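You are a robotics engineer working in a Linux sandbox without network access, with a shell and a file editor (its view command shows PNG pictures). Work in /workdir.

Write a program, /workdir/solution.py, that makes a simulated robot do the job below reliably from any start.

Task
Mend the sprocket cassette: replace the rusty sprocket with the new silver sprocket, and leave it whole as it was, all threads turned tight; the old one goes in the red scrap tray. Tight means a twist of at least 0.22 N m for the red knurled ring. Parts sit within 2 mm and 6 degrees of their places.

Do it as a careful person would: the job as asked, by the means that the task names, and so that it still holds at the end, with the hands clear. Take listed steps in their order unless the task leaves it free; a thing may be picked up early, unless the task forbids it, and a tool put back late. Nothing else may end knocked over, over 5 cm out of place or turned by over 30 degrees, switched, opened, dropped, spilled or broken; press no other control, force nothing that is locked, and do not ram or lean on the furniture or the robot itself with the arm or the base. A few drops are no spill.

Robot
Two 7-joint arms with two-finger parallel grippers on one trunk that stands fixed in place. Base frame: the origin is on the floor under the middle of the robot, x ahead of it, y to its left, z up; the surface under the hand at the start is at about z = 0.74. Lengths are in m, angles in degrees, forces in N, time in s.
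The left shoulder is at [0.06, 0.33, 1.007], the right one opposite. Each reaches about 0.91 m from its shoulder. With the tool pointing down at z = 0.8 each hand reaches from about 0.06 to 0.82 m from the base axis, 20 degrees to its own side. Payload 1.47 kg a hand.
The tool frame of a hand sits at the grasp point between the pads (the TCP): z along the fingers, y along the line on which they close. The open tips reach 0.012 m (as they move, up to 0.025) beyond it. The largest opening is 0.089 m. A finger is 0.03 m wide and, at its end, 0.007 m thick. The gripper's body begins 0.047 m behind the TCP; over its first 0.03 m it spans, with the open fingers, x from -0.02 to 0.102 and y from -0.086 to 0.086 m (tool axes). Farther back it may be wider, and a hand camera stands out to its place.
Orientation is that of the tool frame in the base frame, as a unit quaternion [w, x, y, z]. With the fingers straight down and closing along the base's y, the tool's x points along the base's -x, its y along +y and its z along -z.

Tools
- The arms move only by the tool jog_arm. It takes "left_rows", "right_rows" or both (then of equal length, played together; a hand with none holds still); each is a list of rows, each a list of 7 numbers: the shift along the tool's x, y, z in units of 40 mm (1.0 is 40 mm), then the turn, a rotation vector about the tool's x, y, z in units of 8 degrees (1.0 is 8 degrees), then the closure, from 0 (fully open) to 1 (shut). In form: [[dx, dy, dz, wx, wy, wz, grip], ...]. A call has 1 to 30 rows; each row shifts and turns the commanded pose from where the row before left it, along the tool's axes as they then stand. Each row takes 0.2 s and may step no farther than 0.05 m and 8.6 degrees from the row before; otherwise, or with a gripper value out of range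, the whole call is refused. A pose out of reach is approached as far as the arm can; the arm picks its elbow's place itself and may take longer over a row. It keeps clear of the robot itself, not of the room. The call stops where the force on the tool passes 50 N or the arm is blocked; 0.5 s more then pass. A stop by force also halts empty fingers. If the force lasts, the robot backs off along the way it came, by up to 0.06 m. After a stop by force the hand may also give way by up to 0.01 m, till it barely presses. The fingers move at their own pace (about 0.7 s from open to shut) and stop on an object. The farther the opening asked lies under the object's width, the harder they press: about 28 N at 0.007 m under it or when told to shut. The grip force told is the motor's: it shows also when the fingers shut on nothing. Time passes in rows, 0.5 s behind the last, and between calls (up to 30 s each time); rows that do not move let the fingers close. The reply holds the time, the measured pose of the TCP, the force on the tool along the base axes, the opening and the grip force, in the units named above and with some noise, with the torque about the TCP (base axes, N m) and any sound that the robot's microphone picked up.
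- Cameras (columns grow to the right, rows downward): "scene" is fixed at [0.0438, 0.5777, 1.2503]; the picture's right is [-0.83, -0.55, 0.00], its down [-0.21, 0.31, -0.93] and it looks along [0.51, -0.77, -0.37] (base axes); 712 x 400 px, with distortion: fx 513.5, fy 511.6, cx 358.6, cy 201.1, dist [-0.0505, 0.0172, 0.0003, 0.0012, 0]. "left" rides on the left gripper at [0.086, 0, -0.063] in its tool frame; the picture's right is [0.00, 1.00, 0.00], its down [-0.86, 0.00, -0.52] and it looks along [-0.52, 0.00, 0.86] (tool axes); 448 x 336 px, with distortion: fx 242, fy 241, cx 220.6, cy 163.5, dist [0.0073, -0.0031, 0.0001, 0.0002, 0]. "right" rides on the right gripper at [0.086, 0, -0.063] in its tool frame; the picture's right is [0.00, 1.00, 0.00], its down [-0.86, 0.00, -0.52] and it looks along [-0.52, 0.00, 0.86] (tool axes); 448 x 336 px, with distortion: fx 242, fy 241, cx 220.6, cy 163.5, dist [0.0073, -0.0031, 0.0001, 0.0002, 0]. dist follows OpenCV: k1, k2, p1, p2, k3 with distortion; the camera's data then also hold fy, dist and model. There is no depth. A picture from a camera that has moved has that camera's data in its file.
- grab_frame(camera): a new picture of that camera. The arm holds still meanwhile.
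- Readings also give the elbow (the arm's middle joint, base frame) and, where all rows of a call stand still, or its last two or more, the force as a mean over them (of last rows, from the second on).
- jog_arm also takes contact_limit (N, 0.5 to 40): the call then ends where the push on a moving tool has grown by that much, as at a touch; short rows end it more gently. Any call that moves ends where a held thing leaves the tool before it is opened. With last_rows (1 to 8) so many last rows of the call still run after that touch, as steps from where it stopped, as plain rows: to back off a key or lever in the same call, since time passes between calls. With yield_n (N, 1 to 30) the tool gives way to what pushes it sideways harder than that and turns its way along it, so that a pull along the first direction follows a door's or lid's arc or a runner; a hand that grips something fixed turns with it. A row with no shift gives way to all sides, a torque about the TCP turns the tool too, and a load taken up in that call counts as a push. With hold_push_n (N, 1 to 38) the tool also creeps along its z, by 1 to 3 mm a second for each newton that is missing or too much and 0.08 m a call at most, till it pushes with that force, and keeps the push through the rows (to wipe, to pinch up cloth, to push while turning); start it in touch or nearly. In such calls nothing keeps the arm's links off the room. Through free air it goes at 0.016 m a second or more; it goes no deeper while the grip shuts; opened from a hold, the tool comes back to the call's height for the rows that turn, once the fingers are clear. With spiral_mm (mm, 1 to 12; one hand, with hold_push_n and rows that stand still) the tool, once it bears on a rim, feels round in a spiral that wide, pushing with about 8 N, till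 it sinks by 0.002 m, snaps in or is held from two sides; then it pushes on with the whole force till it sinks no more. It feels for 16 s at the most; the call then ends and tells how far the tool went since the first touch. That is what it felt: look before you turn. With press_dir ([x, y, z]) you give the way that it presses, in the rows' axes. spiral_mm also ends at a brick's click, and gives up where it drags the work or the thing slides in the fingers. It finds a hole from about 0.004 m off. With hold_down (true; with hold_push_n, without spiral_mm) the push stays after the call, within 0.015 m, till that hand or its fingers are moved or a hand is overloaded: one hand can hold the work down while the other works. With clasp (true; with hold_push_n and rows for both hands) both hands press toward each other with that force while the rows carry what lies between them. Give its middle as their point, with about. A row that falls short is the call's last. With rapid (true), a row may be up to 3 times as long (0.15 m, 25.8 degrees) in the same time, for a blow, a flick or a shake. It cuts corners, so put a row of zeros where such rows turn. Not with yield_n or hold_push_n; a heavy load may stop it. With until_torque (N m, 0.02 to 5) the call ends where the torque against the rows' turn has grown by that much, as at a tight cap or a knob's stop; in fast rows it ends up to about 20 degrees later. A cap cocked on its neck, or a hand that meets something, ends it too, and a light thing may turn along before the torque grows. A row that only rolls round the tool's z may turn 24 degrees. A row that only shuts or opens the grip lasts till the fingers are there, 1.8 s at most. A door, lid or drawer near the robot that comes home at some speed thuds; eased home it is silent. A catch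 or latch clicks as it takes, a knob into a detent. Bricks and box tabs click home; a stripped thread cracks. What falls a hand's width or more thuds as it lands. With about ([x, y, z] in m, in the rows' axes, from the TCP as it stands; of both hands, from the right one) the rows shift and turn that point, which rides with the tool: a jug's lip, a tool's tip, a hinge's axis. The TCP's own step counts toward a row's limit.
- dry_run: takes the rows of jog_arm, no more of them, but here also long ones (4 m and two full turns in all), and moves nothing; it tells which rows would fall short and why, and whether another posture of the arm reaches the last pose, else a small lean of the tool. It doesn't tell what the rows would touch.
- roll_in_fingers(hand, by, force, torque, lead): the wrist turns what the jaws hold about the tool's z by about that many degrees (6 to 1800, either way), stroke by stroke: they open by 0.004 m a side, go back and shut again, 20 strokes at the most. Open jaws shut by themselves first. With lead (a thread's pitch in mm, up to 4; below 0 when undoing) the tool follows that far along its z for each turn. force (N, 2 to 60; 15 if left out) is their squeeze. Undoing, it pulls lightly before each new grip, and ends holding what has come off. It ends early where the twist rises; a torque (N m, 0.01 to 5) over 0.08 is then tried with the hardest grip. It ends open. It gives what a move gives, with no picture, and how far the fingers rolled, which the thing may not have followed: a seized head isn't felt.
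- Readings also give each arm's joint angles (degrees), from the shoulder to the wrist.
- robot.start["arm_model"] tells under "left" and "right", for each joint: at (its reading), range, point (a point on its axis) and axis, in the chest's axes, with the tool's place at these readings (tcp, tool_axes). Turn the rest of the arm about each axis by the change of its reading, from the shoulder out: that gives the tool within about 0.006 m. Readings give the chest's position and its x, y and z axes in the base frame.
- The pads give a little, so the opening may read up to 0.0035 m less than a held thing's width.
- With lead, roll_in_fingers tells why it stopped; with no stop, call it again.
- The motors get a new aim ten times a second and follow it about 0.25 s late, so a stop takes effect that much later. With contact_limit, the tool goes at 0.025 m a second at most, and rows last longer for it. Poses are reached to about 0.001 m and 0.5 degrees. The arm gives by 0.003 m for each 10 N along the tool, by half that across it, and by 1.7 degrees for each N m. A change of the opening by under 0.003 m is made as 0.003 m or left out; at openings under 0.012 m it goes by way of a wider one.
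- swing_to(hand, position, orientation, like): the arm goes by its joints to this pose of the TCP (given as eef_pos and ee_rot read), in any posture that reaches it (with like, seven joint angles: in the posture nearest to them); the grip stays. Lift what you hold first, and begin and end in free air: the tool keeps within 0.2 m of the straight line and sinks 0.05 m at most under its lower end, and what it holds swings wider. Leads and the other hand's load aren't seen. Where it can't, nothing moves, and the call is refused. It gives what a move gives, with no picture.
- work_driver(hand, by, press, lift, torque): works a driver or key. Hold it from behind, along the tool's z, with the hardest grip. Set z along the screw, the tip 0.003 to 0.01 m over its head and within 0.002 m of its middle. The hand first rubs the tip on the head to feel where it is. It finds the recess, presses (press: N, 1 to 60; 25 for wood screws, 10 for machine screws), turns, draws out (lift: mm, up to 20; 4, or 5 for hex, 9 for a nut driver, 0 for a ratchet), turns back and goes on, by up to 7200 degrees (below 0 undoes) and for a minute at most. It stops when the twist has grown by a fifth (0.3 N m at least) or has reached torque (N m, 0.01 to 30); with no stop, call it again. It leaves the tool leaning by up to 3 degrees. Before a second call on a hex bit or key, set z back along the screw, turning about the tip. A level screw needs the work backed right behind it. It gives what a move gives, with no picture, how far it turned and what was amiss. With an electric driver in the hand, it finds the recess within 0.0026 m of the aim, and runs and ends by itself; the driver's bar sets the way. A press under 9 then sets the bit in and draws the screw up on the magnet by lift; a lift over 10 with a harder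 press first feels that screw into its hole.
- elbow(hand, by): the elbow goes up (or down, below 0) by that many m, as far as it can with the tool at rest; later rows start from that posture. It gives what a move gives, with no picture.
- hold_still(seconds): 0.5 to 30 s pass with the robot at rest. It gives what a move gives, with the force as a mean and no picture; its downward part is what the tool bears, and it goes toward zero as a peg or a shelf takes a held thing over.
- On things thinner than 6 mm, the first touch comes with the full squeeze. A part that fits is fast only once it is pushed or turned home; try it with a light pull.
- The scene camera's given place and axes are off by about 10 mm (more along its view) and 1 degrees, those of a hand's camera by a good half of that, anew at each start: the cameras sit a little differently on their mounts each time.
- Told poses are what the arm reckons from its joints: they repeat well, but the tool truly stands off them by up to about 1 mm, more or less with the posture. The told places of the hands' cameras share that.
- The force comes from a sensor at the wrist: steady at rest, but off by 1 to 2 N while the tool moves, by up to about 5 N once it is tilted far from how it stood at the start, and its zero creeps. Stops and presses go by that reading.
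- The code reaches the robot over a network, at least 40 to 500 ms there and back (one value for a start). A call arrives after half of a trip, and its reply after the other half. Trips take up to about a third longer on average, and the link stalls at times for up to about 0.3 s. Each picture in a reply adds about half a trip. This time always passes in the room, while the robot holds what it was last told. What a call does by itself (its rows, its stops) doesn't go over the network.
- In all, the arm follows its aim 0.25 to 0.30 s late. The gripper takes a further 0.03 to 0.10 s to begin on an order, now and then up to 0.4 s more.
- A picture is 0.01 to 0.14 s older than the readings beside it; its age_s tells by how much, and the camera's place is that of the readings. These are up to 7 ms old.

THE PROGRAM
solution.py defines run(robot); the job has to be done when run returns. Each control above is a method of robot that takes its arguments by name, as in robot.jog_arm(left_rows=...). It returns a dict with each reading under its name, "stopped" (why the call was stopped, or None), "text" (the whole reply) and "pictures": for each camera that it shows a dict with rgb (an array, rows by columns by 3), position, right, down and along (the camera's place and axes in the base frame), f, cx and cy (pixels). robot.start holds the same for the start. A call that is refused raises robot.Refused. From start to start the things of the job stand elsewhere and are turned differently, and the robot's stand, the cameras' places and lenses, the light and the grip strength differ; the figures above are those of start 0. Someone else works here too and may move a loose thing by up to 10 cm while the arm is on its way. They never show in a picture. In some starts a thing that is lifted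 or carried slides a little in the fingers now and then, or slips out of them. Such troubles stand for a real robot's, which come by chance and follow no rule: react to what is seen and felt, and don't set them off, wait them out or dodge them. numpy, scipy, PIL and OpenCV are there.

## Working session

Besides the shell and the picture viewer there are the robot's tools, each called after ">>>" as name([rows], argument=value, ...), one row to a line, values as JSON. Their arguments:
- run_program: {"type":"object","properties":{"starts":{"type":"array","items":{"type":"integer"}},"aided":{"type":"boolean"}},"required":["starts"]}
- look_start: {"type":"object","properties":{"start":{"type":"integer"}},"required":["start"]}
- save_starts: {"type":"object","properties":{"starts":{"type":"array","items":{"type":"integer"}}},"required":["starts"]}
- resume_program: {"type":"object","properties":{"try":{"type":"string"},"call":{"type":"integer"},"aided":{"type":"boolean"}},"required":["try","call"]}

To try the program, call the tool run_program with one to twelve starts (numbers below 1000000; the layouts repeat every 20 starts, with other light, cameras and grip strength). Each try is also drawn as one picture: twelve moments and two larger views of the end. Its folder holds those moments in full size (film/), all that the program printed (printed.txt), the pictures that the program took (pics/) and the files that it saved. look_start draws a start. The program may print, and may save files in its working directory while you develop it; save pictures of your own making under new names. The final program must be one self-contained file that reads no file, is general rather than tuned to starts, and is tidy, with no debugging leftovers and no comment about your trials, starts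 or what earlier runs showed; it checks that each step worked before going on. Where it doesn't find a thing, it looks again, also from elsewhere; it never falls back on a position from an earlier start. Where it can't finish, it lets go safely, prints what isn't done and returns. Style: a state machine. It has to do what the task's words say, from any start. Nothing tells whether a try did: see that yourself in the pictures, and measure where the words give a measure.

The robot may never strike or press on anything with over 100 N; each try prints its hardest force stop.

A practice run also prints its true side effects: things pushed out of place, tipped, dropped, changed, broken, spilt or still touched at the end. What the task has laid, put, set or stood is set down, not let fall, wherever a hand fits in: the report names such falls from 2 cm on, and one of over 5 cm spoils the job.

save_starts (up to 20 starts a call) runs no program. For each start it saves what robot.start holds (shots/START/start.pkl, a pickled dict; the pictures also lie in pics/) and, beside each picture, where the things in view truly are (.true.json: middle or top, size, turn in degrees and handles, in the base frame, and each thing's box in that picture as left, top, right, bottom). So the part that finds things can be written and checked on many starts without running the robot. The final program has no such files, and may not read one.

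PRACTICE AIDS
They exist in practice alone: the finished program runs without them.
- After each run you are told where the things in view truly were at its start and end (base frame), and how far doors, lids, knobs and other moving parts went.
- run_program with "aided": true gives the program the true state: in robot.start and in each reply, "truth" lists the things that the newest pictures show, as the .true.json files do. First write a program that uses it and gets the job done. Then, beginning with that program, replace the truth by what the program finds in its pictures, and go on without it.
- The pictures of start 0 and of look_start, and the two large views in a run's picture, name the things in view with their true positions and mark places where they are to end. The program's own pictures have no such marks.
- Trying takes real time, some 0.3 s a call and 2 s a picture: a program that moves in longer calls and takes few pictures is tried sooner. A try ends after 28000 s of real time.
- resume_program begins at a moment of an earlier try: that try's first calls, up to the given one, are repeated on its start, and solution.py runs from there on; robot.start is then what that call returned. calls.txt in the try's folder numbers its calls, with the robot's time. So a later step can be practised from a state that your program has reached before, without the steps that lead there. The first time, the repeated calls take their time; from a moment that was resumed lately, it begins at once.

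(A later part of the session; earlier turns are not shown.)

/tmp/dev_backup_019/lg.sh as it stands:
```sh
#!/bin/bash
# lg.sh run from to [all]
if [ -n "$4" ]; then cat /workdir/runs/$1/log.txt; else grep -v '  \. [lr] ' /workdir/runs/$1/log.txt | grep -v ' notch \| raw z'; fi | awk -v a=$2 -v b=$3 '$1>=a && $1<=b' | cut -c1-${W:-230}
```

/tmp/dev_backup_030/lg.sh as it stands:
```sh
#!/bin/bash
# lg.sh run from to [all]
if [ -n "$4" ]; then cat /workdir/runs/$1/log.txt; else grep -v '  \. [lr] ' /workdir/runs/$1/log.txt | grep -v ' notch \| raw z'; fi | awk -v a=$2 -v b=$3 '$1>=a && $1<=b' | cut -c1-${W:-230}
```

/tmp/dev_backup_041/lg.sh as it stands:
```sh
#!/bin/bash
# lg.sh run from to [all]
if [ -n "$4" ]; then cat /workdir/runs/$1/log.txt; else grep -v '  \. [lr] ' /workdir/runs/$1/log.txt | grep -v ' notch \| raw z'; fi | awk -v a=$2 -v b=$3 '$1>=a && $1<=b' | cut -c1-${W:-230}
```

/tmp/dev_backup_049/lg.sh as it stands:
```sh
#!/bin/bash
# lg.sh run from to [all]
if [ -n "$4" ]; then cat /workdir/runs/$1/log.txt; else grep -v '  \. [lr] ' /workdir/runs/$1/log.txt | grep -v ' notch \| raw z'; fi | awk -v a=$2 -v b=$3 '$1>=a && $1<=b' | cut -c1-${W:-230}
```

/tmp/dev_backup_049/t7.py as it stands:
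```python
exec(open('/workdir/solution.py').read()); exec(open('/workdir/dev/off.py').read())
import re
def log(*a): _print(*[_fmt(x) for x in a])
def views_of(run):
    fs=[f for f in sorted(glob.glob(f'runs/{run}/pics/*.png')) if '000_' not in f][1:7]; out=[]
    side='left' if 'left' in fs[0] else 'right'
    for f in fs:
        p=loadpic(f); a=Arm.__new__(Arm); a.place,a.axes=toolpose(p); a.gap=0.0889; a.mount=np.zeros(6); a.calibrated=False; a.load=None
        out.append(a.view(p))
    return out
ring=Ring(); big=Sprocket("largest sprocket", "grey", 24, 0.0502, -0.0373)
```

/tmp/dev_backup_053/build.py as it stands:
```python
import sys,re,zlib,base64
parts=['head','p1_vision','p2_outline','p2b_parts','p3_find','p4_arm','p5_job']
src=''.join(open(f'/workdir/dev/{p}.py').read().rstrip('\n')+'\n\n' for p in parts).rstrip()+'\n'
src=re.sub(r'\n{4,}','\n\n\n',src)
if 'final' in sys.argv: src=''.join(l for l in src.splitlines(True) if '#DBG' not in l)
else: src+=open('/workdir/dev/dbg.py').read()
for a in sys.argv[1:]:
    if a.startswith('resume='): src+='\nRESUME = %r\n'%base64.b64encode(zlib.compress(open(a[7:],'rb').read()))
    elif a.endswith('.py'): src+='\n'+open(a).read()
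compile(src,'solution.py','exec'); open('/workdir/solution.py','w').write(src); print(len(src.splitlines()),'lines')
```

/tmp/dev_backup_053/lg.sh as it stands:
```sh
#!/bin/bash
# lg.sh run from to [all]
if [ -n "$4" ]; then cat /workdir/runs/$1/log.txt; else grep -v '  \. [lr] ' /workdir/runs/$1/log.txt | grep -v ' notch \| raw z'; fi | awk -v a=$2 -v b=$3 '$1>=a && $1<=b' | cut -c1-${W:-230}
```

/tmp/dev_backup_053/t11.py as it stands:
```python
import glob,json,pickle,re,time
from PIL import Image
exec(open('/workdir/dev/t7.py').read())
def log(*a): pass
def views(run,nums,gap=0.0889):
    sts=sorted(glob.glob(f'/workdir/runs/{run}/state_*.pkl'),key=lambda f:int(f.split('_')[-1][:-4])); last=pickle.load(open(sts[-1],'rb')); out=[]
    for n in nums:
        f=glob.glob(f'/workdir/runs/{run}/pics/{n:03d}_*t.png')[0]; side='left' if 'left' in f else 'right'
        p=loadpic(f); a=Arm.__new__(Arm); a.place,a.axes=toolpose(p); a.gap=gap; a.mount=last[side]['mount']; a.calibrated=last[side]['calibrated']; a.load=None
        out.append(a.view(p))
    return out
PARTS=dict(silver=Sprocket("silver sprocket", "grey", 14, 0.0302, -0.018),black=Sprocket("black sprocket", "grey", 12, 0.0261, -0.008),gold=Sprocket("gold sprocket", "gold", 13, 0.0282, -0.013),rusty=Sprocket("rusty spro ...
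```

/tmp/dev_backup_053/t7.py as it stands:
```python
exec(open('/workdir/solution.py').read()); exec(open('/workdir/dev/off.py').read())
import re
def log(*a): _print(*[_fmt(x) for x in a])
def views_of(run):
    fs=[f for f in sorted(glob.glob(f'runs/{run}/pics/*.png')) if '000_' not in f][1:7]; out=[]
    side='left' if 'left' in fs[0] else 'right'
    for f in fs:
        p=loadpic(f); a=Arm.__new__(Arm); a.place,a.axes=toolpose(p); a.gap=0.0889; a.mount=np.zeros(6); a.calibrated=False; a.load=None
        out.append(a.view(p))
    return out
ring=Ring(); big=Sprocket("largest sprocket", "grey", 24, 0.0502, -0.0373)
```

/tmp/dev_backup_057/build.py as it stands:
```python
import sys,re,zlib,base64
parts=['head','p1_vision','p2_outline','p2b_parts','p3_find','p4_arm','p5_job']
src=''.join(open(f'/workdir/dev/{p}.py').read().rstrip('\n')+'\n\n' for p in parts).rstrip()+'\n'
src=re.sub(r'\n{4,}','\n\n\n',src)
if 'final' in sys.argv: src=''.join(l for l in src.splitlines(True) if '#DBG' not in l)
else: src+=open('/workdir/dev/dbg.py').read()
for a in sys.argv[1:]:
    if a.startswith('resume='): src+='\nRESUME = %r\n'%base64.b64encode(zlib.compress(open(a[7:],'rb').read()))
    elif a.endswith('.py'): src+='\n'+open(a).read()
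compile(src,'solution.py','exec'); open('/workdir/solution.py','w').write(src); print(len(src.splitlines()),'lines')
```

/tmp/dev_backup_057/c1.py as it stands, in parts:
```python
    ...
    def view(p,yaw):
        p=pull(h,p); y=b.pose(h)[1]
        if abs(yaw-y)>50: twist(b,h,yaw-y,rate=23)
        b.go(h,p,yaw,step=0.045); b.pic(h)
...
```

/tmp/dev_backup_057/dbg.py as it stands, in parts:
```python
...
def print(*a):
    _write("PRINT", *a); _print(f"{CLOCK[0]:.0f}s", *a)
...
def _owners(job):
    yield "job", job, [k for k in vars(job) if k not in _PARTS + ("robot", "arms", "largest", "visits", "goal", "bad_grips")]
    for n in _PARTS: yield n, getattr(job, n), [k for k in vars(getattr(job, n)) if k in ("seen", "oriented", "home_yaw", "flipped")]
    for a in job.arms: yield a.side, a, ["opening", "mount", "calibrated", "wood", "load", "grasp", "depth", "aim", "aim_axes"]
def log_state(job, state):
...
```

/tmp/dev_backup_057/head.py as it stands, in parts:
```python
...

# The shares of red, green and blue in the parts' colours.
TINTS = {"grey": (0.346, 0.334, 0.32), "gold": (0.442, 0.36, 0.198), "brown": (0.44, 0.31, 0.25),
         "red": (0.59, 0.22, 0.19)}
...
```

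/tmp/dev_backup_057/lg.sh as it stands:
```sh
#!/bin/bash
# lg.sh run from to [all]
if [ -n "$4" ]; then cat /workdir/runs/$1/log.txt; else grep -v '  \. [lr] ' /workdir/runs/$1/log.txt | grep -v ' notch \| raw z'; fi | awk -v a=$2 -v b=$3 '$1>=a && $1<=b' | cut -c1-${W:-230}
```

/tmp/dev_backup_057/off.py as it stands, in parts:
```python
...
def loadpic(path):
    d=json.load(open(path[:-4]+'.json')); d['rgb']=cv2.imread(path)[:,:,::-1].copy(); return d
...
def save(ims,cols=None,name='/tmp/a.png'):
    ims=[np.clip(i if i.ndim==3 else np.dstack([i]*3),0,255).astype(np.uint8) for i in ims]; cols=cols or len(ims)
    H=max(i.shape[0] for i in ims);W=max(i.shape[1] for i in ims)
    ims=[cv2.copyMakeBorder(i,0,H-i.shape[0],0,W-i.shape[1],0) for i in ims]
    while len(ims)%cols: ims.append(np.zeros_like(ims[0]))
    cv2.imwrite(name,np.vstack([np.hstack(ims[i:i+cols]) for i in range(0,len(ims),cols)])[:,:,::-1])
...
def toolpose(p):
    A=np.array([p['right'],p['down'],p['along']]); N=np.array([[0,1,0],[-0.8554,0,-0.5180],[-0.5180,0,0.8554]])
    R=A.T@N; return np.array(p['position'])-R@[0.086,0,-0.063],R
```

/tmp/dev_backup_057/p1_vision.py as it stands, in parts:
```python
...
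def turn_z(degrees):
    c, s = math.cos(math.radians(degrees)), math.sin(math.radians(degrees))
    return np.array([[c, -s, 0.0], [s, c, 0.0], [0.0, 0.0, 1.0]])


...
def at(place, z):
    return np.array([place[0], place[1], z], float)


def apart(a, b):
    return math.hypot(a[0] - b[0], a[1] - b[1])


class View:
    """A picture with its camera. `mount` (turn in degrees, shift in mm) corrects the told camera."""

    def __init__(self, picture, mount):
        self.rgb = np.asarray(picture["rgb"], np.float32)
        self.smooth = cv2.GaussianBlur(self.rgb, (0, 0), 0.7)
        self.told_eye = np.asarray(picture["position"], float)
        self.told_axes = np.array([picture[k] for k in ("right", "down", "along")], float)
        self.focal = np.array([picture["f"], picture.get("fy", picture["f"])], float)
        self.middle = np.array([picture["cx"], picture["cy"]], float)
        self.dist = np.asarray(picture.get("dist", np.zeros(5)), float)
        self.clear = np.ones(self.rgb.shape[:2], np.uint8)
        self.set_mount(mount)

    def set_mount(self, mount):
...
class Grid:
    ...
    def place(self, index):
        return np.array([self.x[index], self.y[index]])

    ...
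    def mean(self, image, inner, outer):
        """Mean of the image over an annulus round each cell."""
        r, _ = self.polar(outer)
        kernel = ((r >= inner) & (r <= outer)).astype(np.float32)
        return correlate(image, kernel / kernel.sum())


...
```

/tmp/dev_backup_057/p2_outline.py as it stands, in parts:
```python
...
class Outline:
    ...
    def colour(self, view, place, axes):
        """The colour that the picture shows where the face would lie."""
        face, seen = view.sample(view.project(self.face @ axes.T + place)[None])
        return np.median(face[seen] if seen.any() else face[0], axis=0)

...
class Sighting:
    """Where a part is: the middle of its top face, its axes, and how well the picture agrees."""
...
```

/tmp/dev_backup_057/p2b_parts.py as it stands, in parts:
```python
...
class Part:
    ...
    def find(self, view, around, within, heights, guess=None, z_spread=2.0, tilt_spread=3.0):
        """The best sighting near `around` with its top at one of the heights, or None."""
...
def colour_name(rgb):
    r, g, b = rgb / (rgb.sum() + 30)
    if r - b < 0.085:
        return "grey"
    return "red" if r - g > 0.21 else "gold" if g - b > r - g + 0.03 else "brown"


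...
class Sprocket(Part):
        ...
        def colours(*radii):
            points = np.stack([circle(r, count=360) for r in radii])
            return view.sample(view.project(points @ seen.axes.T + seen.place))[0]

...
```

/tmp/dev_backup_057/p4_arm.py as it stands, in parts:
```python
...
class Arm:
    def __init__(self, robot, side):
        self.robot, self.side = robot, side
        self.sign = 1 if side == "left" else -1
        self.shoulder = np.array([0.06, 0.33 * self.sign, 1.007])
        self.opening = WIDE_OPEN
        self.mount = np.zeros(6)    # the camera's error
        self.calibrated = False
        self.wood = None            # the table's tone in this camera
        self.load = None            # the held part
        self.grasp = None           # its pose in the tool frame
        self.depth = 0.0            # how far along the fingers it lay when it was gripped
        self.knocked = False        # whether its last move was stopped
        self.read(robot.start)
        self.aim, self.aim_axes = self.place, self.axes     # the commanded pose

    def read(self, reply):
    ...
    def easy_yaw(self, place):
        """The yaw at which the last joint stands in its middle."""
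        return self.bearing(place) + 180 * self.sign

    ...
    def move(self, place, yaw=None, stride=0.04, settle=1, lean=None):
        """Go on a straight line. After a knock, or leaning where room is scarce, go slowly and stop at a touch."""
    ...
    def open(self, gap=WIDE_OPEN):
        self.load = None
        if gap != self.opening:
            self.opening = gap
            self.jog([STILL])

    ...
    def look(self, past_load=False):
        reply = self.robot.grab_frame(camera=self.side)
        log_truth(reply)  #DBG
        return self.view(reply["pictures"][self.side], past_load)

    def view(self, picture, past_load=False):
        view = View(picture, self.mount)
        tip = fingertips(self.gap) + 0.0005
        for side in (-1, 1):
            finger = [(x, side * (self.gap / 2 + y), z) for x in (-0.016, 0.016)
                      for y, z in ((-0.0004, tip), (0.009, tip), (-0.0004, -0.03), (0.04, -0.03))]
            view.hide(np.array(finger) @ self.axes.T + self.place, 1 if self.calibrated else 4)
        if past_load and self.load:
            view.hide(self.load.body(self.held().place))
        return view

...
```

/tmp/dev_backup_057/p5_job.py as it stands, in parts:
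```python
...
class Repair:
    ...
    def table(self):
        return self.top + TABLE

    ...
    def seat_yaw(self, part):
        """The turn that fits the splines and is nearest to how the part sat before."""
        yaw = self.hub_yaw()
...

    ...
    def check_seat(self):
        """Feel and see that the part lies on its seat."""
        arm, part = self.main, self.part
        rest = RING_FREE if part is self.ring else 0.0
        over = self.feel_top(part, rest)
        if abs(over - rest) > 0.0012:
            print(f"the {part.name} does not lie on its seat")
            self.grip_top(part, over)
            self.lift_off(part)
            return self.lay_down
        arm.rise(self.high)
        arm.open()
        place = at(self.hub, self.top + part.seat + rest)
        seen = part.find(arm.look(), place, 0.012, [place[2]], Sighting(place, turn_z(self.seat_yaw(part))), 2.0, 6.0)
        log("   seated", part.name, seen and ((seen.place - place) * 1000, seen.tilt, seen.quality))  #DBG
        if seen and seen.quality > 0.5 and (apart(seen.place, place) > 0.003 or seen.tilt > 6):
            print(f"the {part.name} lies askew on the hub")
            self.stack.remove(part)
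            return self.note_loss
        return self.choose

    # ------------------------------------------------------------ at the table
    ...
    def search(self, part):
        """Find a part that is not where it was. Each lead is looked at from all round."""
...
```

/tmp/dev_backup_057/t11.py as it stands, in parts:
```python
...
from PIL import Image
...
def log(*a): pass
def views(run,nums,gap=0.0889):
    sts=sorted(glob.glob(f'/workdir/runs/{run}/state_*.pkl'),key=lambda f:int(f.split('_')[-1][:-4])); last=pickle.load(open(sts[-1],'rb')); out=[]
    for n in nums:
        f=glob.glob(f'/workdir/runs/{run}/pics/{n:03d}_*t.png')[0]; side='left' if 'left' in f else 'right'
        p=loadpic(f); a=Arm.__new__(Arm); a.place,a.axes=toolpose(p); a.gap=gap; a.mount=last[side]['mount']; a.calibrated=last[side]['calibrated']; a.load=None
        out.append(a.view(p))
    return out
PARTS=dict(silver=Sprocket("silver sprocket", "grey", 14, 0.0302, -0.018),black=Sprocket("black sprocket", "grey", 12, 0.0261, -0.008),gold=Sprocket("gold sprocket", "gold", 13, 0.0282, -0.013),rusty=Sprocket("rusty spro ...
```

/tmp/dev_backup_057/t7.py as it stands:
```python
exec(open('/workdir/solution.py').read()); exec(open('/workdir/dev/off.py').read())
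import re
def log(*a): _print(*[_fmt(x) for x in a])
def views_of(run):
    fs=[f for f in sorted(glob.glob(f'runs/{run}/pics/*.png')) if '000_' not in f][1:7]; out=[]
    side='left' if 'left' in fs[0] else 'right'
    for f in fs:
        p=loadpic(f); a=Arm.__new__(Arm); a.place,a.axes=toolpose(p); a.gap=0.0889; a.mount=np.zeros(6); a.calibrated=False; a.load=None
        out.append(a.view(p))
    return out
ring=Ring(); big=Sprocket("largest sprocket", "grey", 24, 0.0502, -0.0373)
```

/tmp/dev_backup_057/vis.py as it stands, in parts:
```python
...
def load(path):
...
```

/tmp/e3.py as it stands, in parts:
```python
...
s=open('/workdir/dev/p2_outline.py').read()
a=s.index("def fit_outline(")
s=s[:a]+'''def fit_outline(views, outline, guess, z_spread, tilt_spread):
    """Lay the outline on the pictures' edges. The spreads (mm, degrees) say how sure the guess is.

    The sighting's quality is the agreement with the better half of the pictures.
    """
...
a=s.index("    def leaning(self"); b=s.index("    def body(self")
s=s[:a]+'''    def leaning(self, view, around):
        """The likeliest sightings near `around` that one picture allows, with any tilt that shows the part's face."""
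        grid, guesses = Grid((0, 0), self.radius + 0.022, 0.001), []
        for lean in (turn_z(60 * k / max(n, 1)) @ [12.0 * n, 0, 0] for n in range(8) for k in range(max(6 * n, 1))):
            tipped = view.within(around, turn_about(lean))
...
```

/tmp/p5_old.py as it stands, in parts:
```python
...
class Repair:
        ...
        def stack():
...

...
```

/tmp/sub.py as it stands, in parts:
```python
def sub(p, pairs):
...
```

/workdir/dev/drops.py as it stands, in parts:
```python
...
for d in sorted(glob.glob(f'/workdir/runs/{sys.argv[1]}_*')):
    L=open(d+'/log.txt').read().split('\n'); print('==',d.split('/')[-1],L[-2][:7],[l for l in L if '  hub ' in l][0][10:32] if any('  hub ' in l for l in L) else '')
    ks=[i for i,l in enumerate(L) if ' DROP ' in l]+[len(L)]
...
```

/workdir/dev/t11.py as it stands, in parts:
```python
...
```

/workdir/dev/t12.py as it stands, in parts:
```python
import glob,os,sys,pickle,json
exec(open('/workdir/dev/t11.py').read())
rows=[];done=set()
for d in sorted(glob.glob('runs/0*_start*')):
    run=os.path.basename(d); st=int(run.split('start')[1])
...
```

```bash
cd /workdir; cat > dev/t13.py <<'EOF'
import glob,os,sys,pickle,json,re
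exec(open('/workdir/dev/t11.py').read())
rows=[];done=set()
def woodof(p):
    rgb=cv2.GaussianBlur(np.asarray(p['rgb'],np.float32),(0,0),2).reshape(-1,3)[::7]
    r,g,b=np.log(rgb+4).T
    br=(r-g>.1)&(r-g<.6)&(g-b>.15)&(g-b<.55)
    return np.median(rgb[br],axis=0),br.mean()
for d in sorted(glob.glob('runs/0*_start*')):
    run=os.path.basename(d); st=int(run.split('start')[1])
    if st in done or int(run[:3])<21 or not glob.glob(d+'/state_0.pkl'): continue
    done.add(st)
    sts=sorted(glob.glob(d+'/state_*.pkl'),key=lambda f:int(f.split('_')[-1][:-4])); last=pickle.load(open(sts[-1],'rb'))
    fs=sorted([f for f in glob.glob(d+'/pics/*t.png') if '/000_' not in f],key=lambda f:int(os.path.basename(f).split('_')[0]))
    L=open(d+'/log.txt').read().split('\n')
    if sum(' PIC ' in l for l in L)!=len(fs): print(run,'mismatch',sum(' PIC ' in l for l in L),len(fs)); continue
    woods={s:woodof(loadpic(d+f'/pics/000_{s}.png')) for s in ('left','right')}
    k=-1
    for l in L:
        if ' PIC ' in l: k+=1; continue
        m=re.search(r'  seen (\w+) \w+ \[([^]]*)\] \S+ 0\. ',l); sc=1000
        if not m: m=re.search(r'in hand (\w+) \w+ offset.* at \[([^]]*)\]',l); sc=1
        if not m: continue
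        name=m.group(1).replace('red','ring'); pos=np.array(m.group(2).split(),float)/sc
        side='left' if 'left' in fs[k] else 'right'
        p=loadpic(fs[k]); a=Arm.__new__(Arm); a.place,a.axes=toolpose(p); a.gap=.0889 if sc>1 else PARTS[name].width; a.mount=last[side]['mount']; a.calibrated=True; a.load=None
        a.gains=np.ones(3)
        rows.append((run,name,sc,PARTS[name].outline.colour(a.view(p),pos,np.eye(3)),*woods[side]))
pickle.dump(rows,open('/tmp/cols.pkl','wb')); print(len(rows),len(done))
EOF
python3 dev/t13.py 2>&1 | tail -5; cat > /tmp/c.py <<'EOF'
import pickle,numpy as np
rows=pickle.load(open('/tmp/cols.pkl','rb'))
W=np.array([r[4] for r in rows]); lw=np.log(W/W[:,1:2]); print('wood',lw.mean(0).round(3),lw.std(0).round(3),'share',min(r[5] for r in rows), (W/W.sum(1,keepdims=True)).mean(0))
for power in (0,0.7,1):
  print('power',power)
  for n in ('silver','black','gold','rusty','ring'):
    C=np.array([r[3]*np.exp(-power*(l-lw.mean(0))) for r,l in zip(rows,lw) if r[1]==n]); s=C/(C.sum(1,keepdims=True)+30); r,g,b=s.T
    f=lambda x:'%.3f %.3f %.3f %.3f'%(x.min(),np.percentile(x,2),np.percentile(x,98),x.max())
    print('  %-6s %4d r-b'%(n,len(C)),f(r-b),'| r-g',f(r-g),'| 2g-r-b',f(2*g-r-b))
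EOF
python3 /tmp/c.py
```

```text
0s 1067 60
wood [ 0.247  0.    -0.307] [0.031 0.    0.029] share 0.44177827380952384 [0.42443648 0.33150718 0.2440542 ]
power 0
  silver  167 r-b -0.020 -0.003 0.103 0.141 | r-g -0.017 -0.007 0.057 0.061 | 2g-r-b -0.013 -0.009 0.022 0.024
  black   281 r-b -0.042 -0.022 0.059 0.079 | r-g -0.021 -0.012 0.035 0.048 | 2g-r-b -0.039 -0.022 0.014 0.045
  gold    250 r-b 0.158 0.230 0.313 0.335 | r-g 0.053 0.064 0.137 0.152 | 2g-r-b -0.052 0.040 0.106 0.112
  rusty   100 r-b 0.171 0.175 0.272 0.313 | r-g 0.113 0.123 0.191 0.255 | 2g-r-b -0.198 -0.110 -0.065 -0.051
  ring    269 r-b 0.260 0.399 0.504 0.511 | r-g 0.235 0.372 0.469 0.479 | 2g-r-b -0.446 -0.435 -0.344 -0.210
power 0.7
  silver  167 r-b 0.005 0.010 0.084 0.138 | r-g -0.003 0.002 0.041 0.063 | 2g-r-b -0.008 -0.001 0.016 0.022
  black   281 r-b -0.028 -0.005 0.048 0.074 | r-g -0.013 -0.004 0.030 0.046 | 2g-r-b -0.034 -0.017 0.008 0.050
  gold    250 r-b 0.164 0.237 0.300 0.314 | r-g 0.059 0.073 0.118 0.141 | 2g-r-b -0.053 0.061 0.094 0.108
  rusty   100 r-b 0.168 0.194 0.245 0.289 | r-g 0.119 0.135 0.170 0.238 | 2g-r-b -0.187 -0.101 -0.072 -0.071
  ring    269 r-b 0.265 0.413 0.494 0.503 | r-g 0.237 0.381 0.461 0.471 | 2g-r-b -0.440 -0.428 -0.345 -0.209
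power 1
  silver  167 r-b 0.008 0.012 0.085 0.136 | r-g 0.004 0.004 0.042 0.065 | 2g-r-b -0.011 -0.001 0.016 0.022
  black   281 r-b -0.022 0.001 0.043 0.071 | r-g -0.012 -0.001 0.028 0.047 | 2g-r-b -0.033 -0.016 0.007 0.052
  gold    250 r-b 0.166 0.239 0.287 0.315 | r-g 0.057 0.077 0.107 0.142 | 2g-r-b -0.054 0.066 0.091 0.110
  rusty   100 r-b 0.166 0.197 0.235 0.279 | r-g 0.119 0.137 0.166 0.231 | 2g-r-b -0.182 -0.100 -0.073 -0.072
  ring    269 r-b 0.267 0.416 0.490 0.499 | r-g 0.237 0.380 0.458 0.468 | 2g-r-b -0.437 -0.425 -0.343 -0.208
```

```bash
cd /workdir; cat > /tmp/e.py <<'EOF'
exec(open('/tmp/sub.py').read())
sub('head.py',[("""# The shares of red, green and blue in the parts' colours.
""","""# The shares of red, green and blue in the colours of the table and of the parts.
WOOD = np.array([0.424, 0.332, 0.244])
""")])
sub('p1_vision.py',[("""class View:
    \"\"\"A picture with its camera. `mount` (turn in degrees, shift in mm) corrects the told camera.\"\"\"

    def __init__(self, picture, mount):
        self.rgb = np.asarray(picture["rgb"], np.float32)
        self.smooth = cv2.GaussianBlur(self.rgb, (0, 0), 0.7)
""","""def white_balance(picture):
    \"\"\"Gains that take the colour cast out of a camera's pictures, from one that shows much of the table.\"\"\"
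    rgb = cv2.GaussianBlur(np.asarray(picture["rgb"], np.float32), (0, 0), 2).reshape(-1, 3)
    r, g, b = np.log(rgb + 4).T
    brown = (r - g > 0.1) & (r - g < 0.6) & (g - b > 0.15) & (g - b < 0.55)
    gains = WOOD / np.median(rgb[brown], axis=0) if brown.mean() > 0.1 else np.ones(3)
    return gains / gains.mean()


class View:
    \"\"\"A picture with its camera. `mount` (turn in degrees, shift in mm) corrects the told camera.\"\"\"

    def __init__(self, picture, mount, gains):
        self.smooth = cv2.GaussianBlur((picture["rgb"] * gains).astype(np.float32), (0, 0), 0.7)
"""),
("np.ones(self.rgb.shape[:2], np.uint8)","np.ones(self.smooth.shape[:2], np.uint8)"),
])
sub('p2b_parts.py',[("if r - b < 0.085:","if r - b < 0.125:"),("if r - g > 0.21 else","if r - g > 0.25 else")])
sub('p4_arm.py',[("View(picture, self.mount)","View(picture, self.mount, self.gains)"),
("""        self.wood = None            # the table's""","""        self.gains = white_balance(robot.start["pictures"][side])
        self.wood = None            # the table's""")])
sub('dbg.py',[('["opening", "mount",','["gains", "opening", "mount",')])
sub('t11.py',[("a.load=None\n","a.load=None; a.gains=white_balance(loadpic(f'/workdir/runs/{run}/pics/000_{side}.png'))\n")])
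EOF
python3 /tmp/e.py; grep -n '\.rgb' dev/p*.py; python3 dev/build.py; F='PIC [0-9]* *$\| notch\|twisted\|aim err\| spot \|leaning'; W=170 dev/lg.sh 058_start154 560 660 | grep -v "$F" | head -24; echo; W=170 dev/lg.sh 058_start156 270 345 | grep -v "$F" | head -20;  echo; W=260 dev/lg.sh 058_start152 570 625 all | grep 'roll_in\|touch\|PRINT' | sed 's/ J \[[^]]*\]//; s/off.*gap/gap/'
```

```text
1927 lines
 562.9    take [0.0394 0.008 0. 0.] deep 0.0912
 568.4    in hand red ring offset [-0.6689 -0.2265 16.29] deep -0.136 moved [0.4944 0.1274 -0.138] 0.0174 tilt 0.2383 q 0.877 at [0.3451 -0.0332 0.843]
 568.4 STATE fit red ring #324
 573.0    in hand red ring offset [-1.07 -0.2605 16.39] deep -0.2347 moved [0.3989 0.03 -0.0978] 0.0039 tilt 0.5794 q 0.6309 at [0.4806 0.0305 0.9273]
 578.9    lowered red ring short -0.2215
 578.9 STATE check_seat red ring #330
 585.4    touch red ring found-expected 0.1
 589.9    seated red ring [[-2.31 0.0087 -0.6212] 10.15 0.6415]
 589.9 PRINT the red ring lies askew on the hub
 589.9 STATE note_loss red ring #338
 589.9 STATE fetch red ring #340
 607.0    lead [0.4792 0.0303 0.7501] None
 622.5    lead [0.4794 0.0301 0.8867] [[0.4796 0.0301 0.9009] 0.5702 0.7516]
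 626.3    seen red ring [479.88 30.05 900.52] -0.0237 0. 0.7691 yaw -0.3438 -0.541 lean [0. 0.] room inf [0.0394 0.008 0. 0.]
 632.5    touch red ring found-expected 0.7204
 637.4    take [0.0394 0.008 0. 0.] deep -0.2088
 642.7    in hand red ring offset [-0.9438 -0.0078 16.39] deep -0.0279 moved [0.7258 0.0932 -0.0281] -0.0085 tilt 0.4485 q 0.7348 at [0.4806 0.03 0.9506]
 642.7 STATE fit red ring #376
 644.9    in hand red ring offset [-0.574 -0.014 16.56] deep -0.2049 moved [-0.3642 -0.0658 -0.1762] 0.0393 tilt 0.1476 q 0.6735 at [0.4799 0.0295 0.9272]
 650.9    lowered red ring short 0.1046
 650.9 STATE check_seat red ring #381
 657.2    touch red ring found-expected -0.1894

 296.9    calibrated [0.1073 0.3162 0.1747 3.73 -5.46 3.78 1.35 2.11] 5 [4.90 1.80 0.6 2.10 2.90]
 306.0 PRINT the rusty sprocket is not where it was
 306.0 STATE fetch rusty sprocket #187
 328.1    lead [0.5604 -0.1118 0.745] None
 342.1    from afar [[0.4933 -0.1077 0.7522] 2.33 0.7031]

 583.8       . r #380 roll_in_fingers [629.30 -18.80 914.10] -241.85 gap 58.30 0.  fingers rolled: 90.0 | strokes: 2
 588.1    touch red ring found-expected 0.1894
 589.2 PRINT the ring is not tight yet
 592.5    touch red ring found-expected 0.0894
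 611.1       . r #392 roll_in_fingers [628.80 -19.00 914.60] -159.85 gap 59.00 0.1 STOP fingers rolled: 0.0 | strokes: 2 | stopped: the twist at the wrist rose to the torque aske
 615.5    touch red ring found-expected 0.2148
 624.0 PRINT The cassette is mended and the rusty sprocket lies in the scrap tray.
```

```bash
cd /workdir; F='PIC [0-9]* *$\| notch\|twisted\|aim err\| spot \|leaning'; W=170 dev/lg.sh 058_start156 240 400 | grep -v "$F" | head -30; python3 - <<'EOF'
import glob,os
from PIL import Image,ImageDraw
fs=sorted(glob.glob('/workdir/runs/058_start156/pics/*right.png'))[1:7]
W=Image.new('RGB',(448*3,672))
for i,f in enumerate(fs):
    m=Image.open(f).convert('RGB'); ImageDraw.Draw(m).text((3,3),os.path.basename(f),fill='yellow'); W.paste(m,(448*(i%3),336*(i//3)))
W.save('/tmp/a.png')
EOF
```

```text
 244.3    touch rusty sprocket found-expected 0.3536
 248.4    take [0.0596 0.004 0. 0.] deep -0.2032
 253.4    in hand rusty sprocket offset [-0.5079 -0.1036 17.19] deep -0.0743 moved [-0.2506 0.1589 -0.0745] 1.45 tilt 0.2182 q 0.8977 at [0.6793 0.081 0.9244]
 253.4    hub yaw 270.17
 253.4 STATE lay_down rusty sprocket #152
 257.8    in hand rusty sprocket offset [-1.08 -0.2284 17.04] deep 0.0721 moved [0.4655 0.3518 0.1452] 0.3958 tilt 0.2484 q 0.859 at [0.5616 -0.1106 0.8476]
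 263.5    put rusty sprocket over floor -0.1724 [-0.6 -0.4 0.6]
 266.7 STATE fetch rusty sprocket #160
 296.9    calibrated [0.1073 0.3162 0.1747 3.73 -5.46 3.78 1.35 2.11] 5 [4.90 1.80 0.6 2.10 2.90]
 306.0 PRINT the rusty sprocket is not where it was
 306.0 STATE fetch rusty sprocket #187
 328.1    lead [0.5604 -0.1118 0.745] None
 342.1    from afar [[0.4933 -0.1077 0.7522] 2.33 0.7031]
 356.1    lead [0.4933 -0.1077 0.7522] [[0.4957 -0.1071 0.7445] 0.5373 0.813]
 375.6    seen rusty sprocket [495.82 -107.03 745.09] -89.63 0. 0.7067 yaw -9.98 -9.63 lean [0. 0.] room 0.1289 [0.0596 0.004 0. 0.]
 380.8    touch rusty sprocket found-expected 0.0877
 384.9    take [0.0596 0.004 0. 0.] deep -0.7032
 389.9    in hand rusty sprocket offset [-0.7286 -0.3026 17.03] deep -0.0139 moved [0.119 -0.5991 -0.0174] 77.49 tilt 0.1583 q 0.8111 at [0.4958 -0.1081 0.8352]
 389.9 STATE scrap rusty sprocket #234
 394.2    tray [0.9835 [0.6923 -0.1214] 84.69]
 396.1    tray [0.7281 [0.6923 -0.1214] 84.56]
```

View /tmp/a.png

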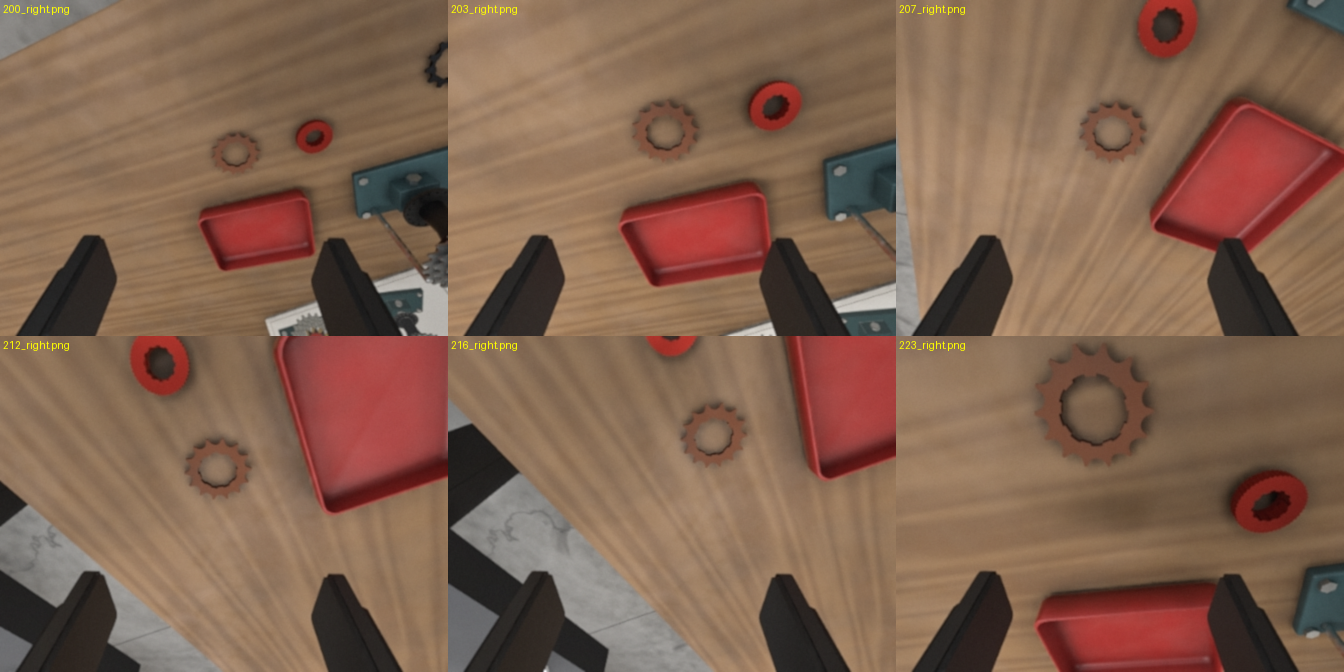

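```bash
cd /workdir; cat > /tmp/e.py <<'EOF'
exec(open('/tmp/sub.py').read())
sub('p5_job.py',[("""        place = at(self.hub, self.top + part.seat + rest)
        seen = part.find(arm.look(), place, 0.012, [place[2]], Sighting(place, turn_z(self.seat_yaw(part))), 2.0, 6.0)
        log("   seated", part.name, seen and ((seen.place - place) * 1000, seen.tilt, seen.quality))  #DBG
        if seen and seen.quality > 0.5 and (apart(seen.place, place) > 0.003 or seen.tilt > 6):
            print(f"the {part.name} lies askew on the hub")
            self.stack.remove(part)
            return self.note_loss
        return self.choose
""","""        if not self.looks_askew(part, rest):
            return self.choose
        arm.move(arm.aim, arm.yaw + math.copysign(90, arm.easy_yaw(self.hub) - arm.yaw))
        if not self.looks_askew(part, rest):
            return self.choose
        print(f"the {part.name} lies askew on the hub")
        self.stack.remove(part)
        return self.note_loss

    def looks_askew(self, part, rest):
        seat = Sighting(at(self.hub, self.top + part.seat + rest), turn_z(self.seat_yaw(part)))
        seen = part.find(self.main.look(), self.hub, 0.012, [seat.place[2]], seat, 2.0, 6.0)
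        log("   seated", part.name, seen and ((seen.place - seat.place) * 1000, seen.tilt, seen.quality))  #DBG
        return seen and seen.quality > 0.5 and (apart(seen.place, self.hub) > 0.003 or seen.tilt > 6)
""")])
EOF
python3 /tmp/e.py; python3 dev/build.py; awk 'length>120 && !/#DBG/' dev/p*.py dev/head.py
```

```text
1933 lines
```

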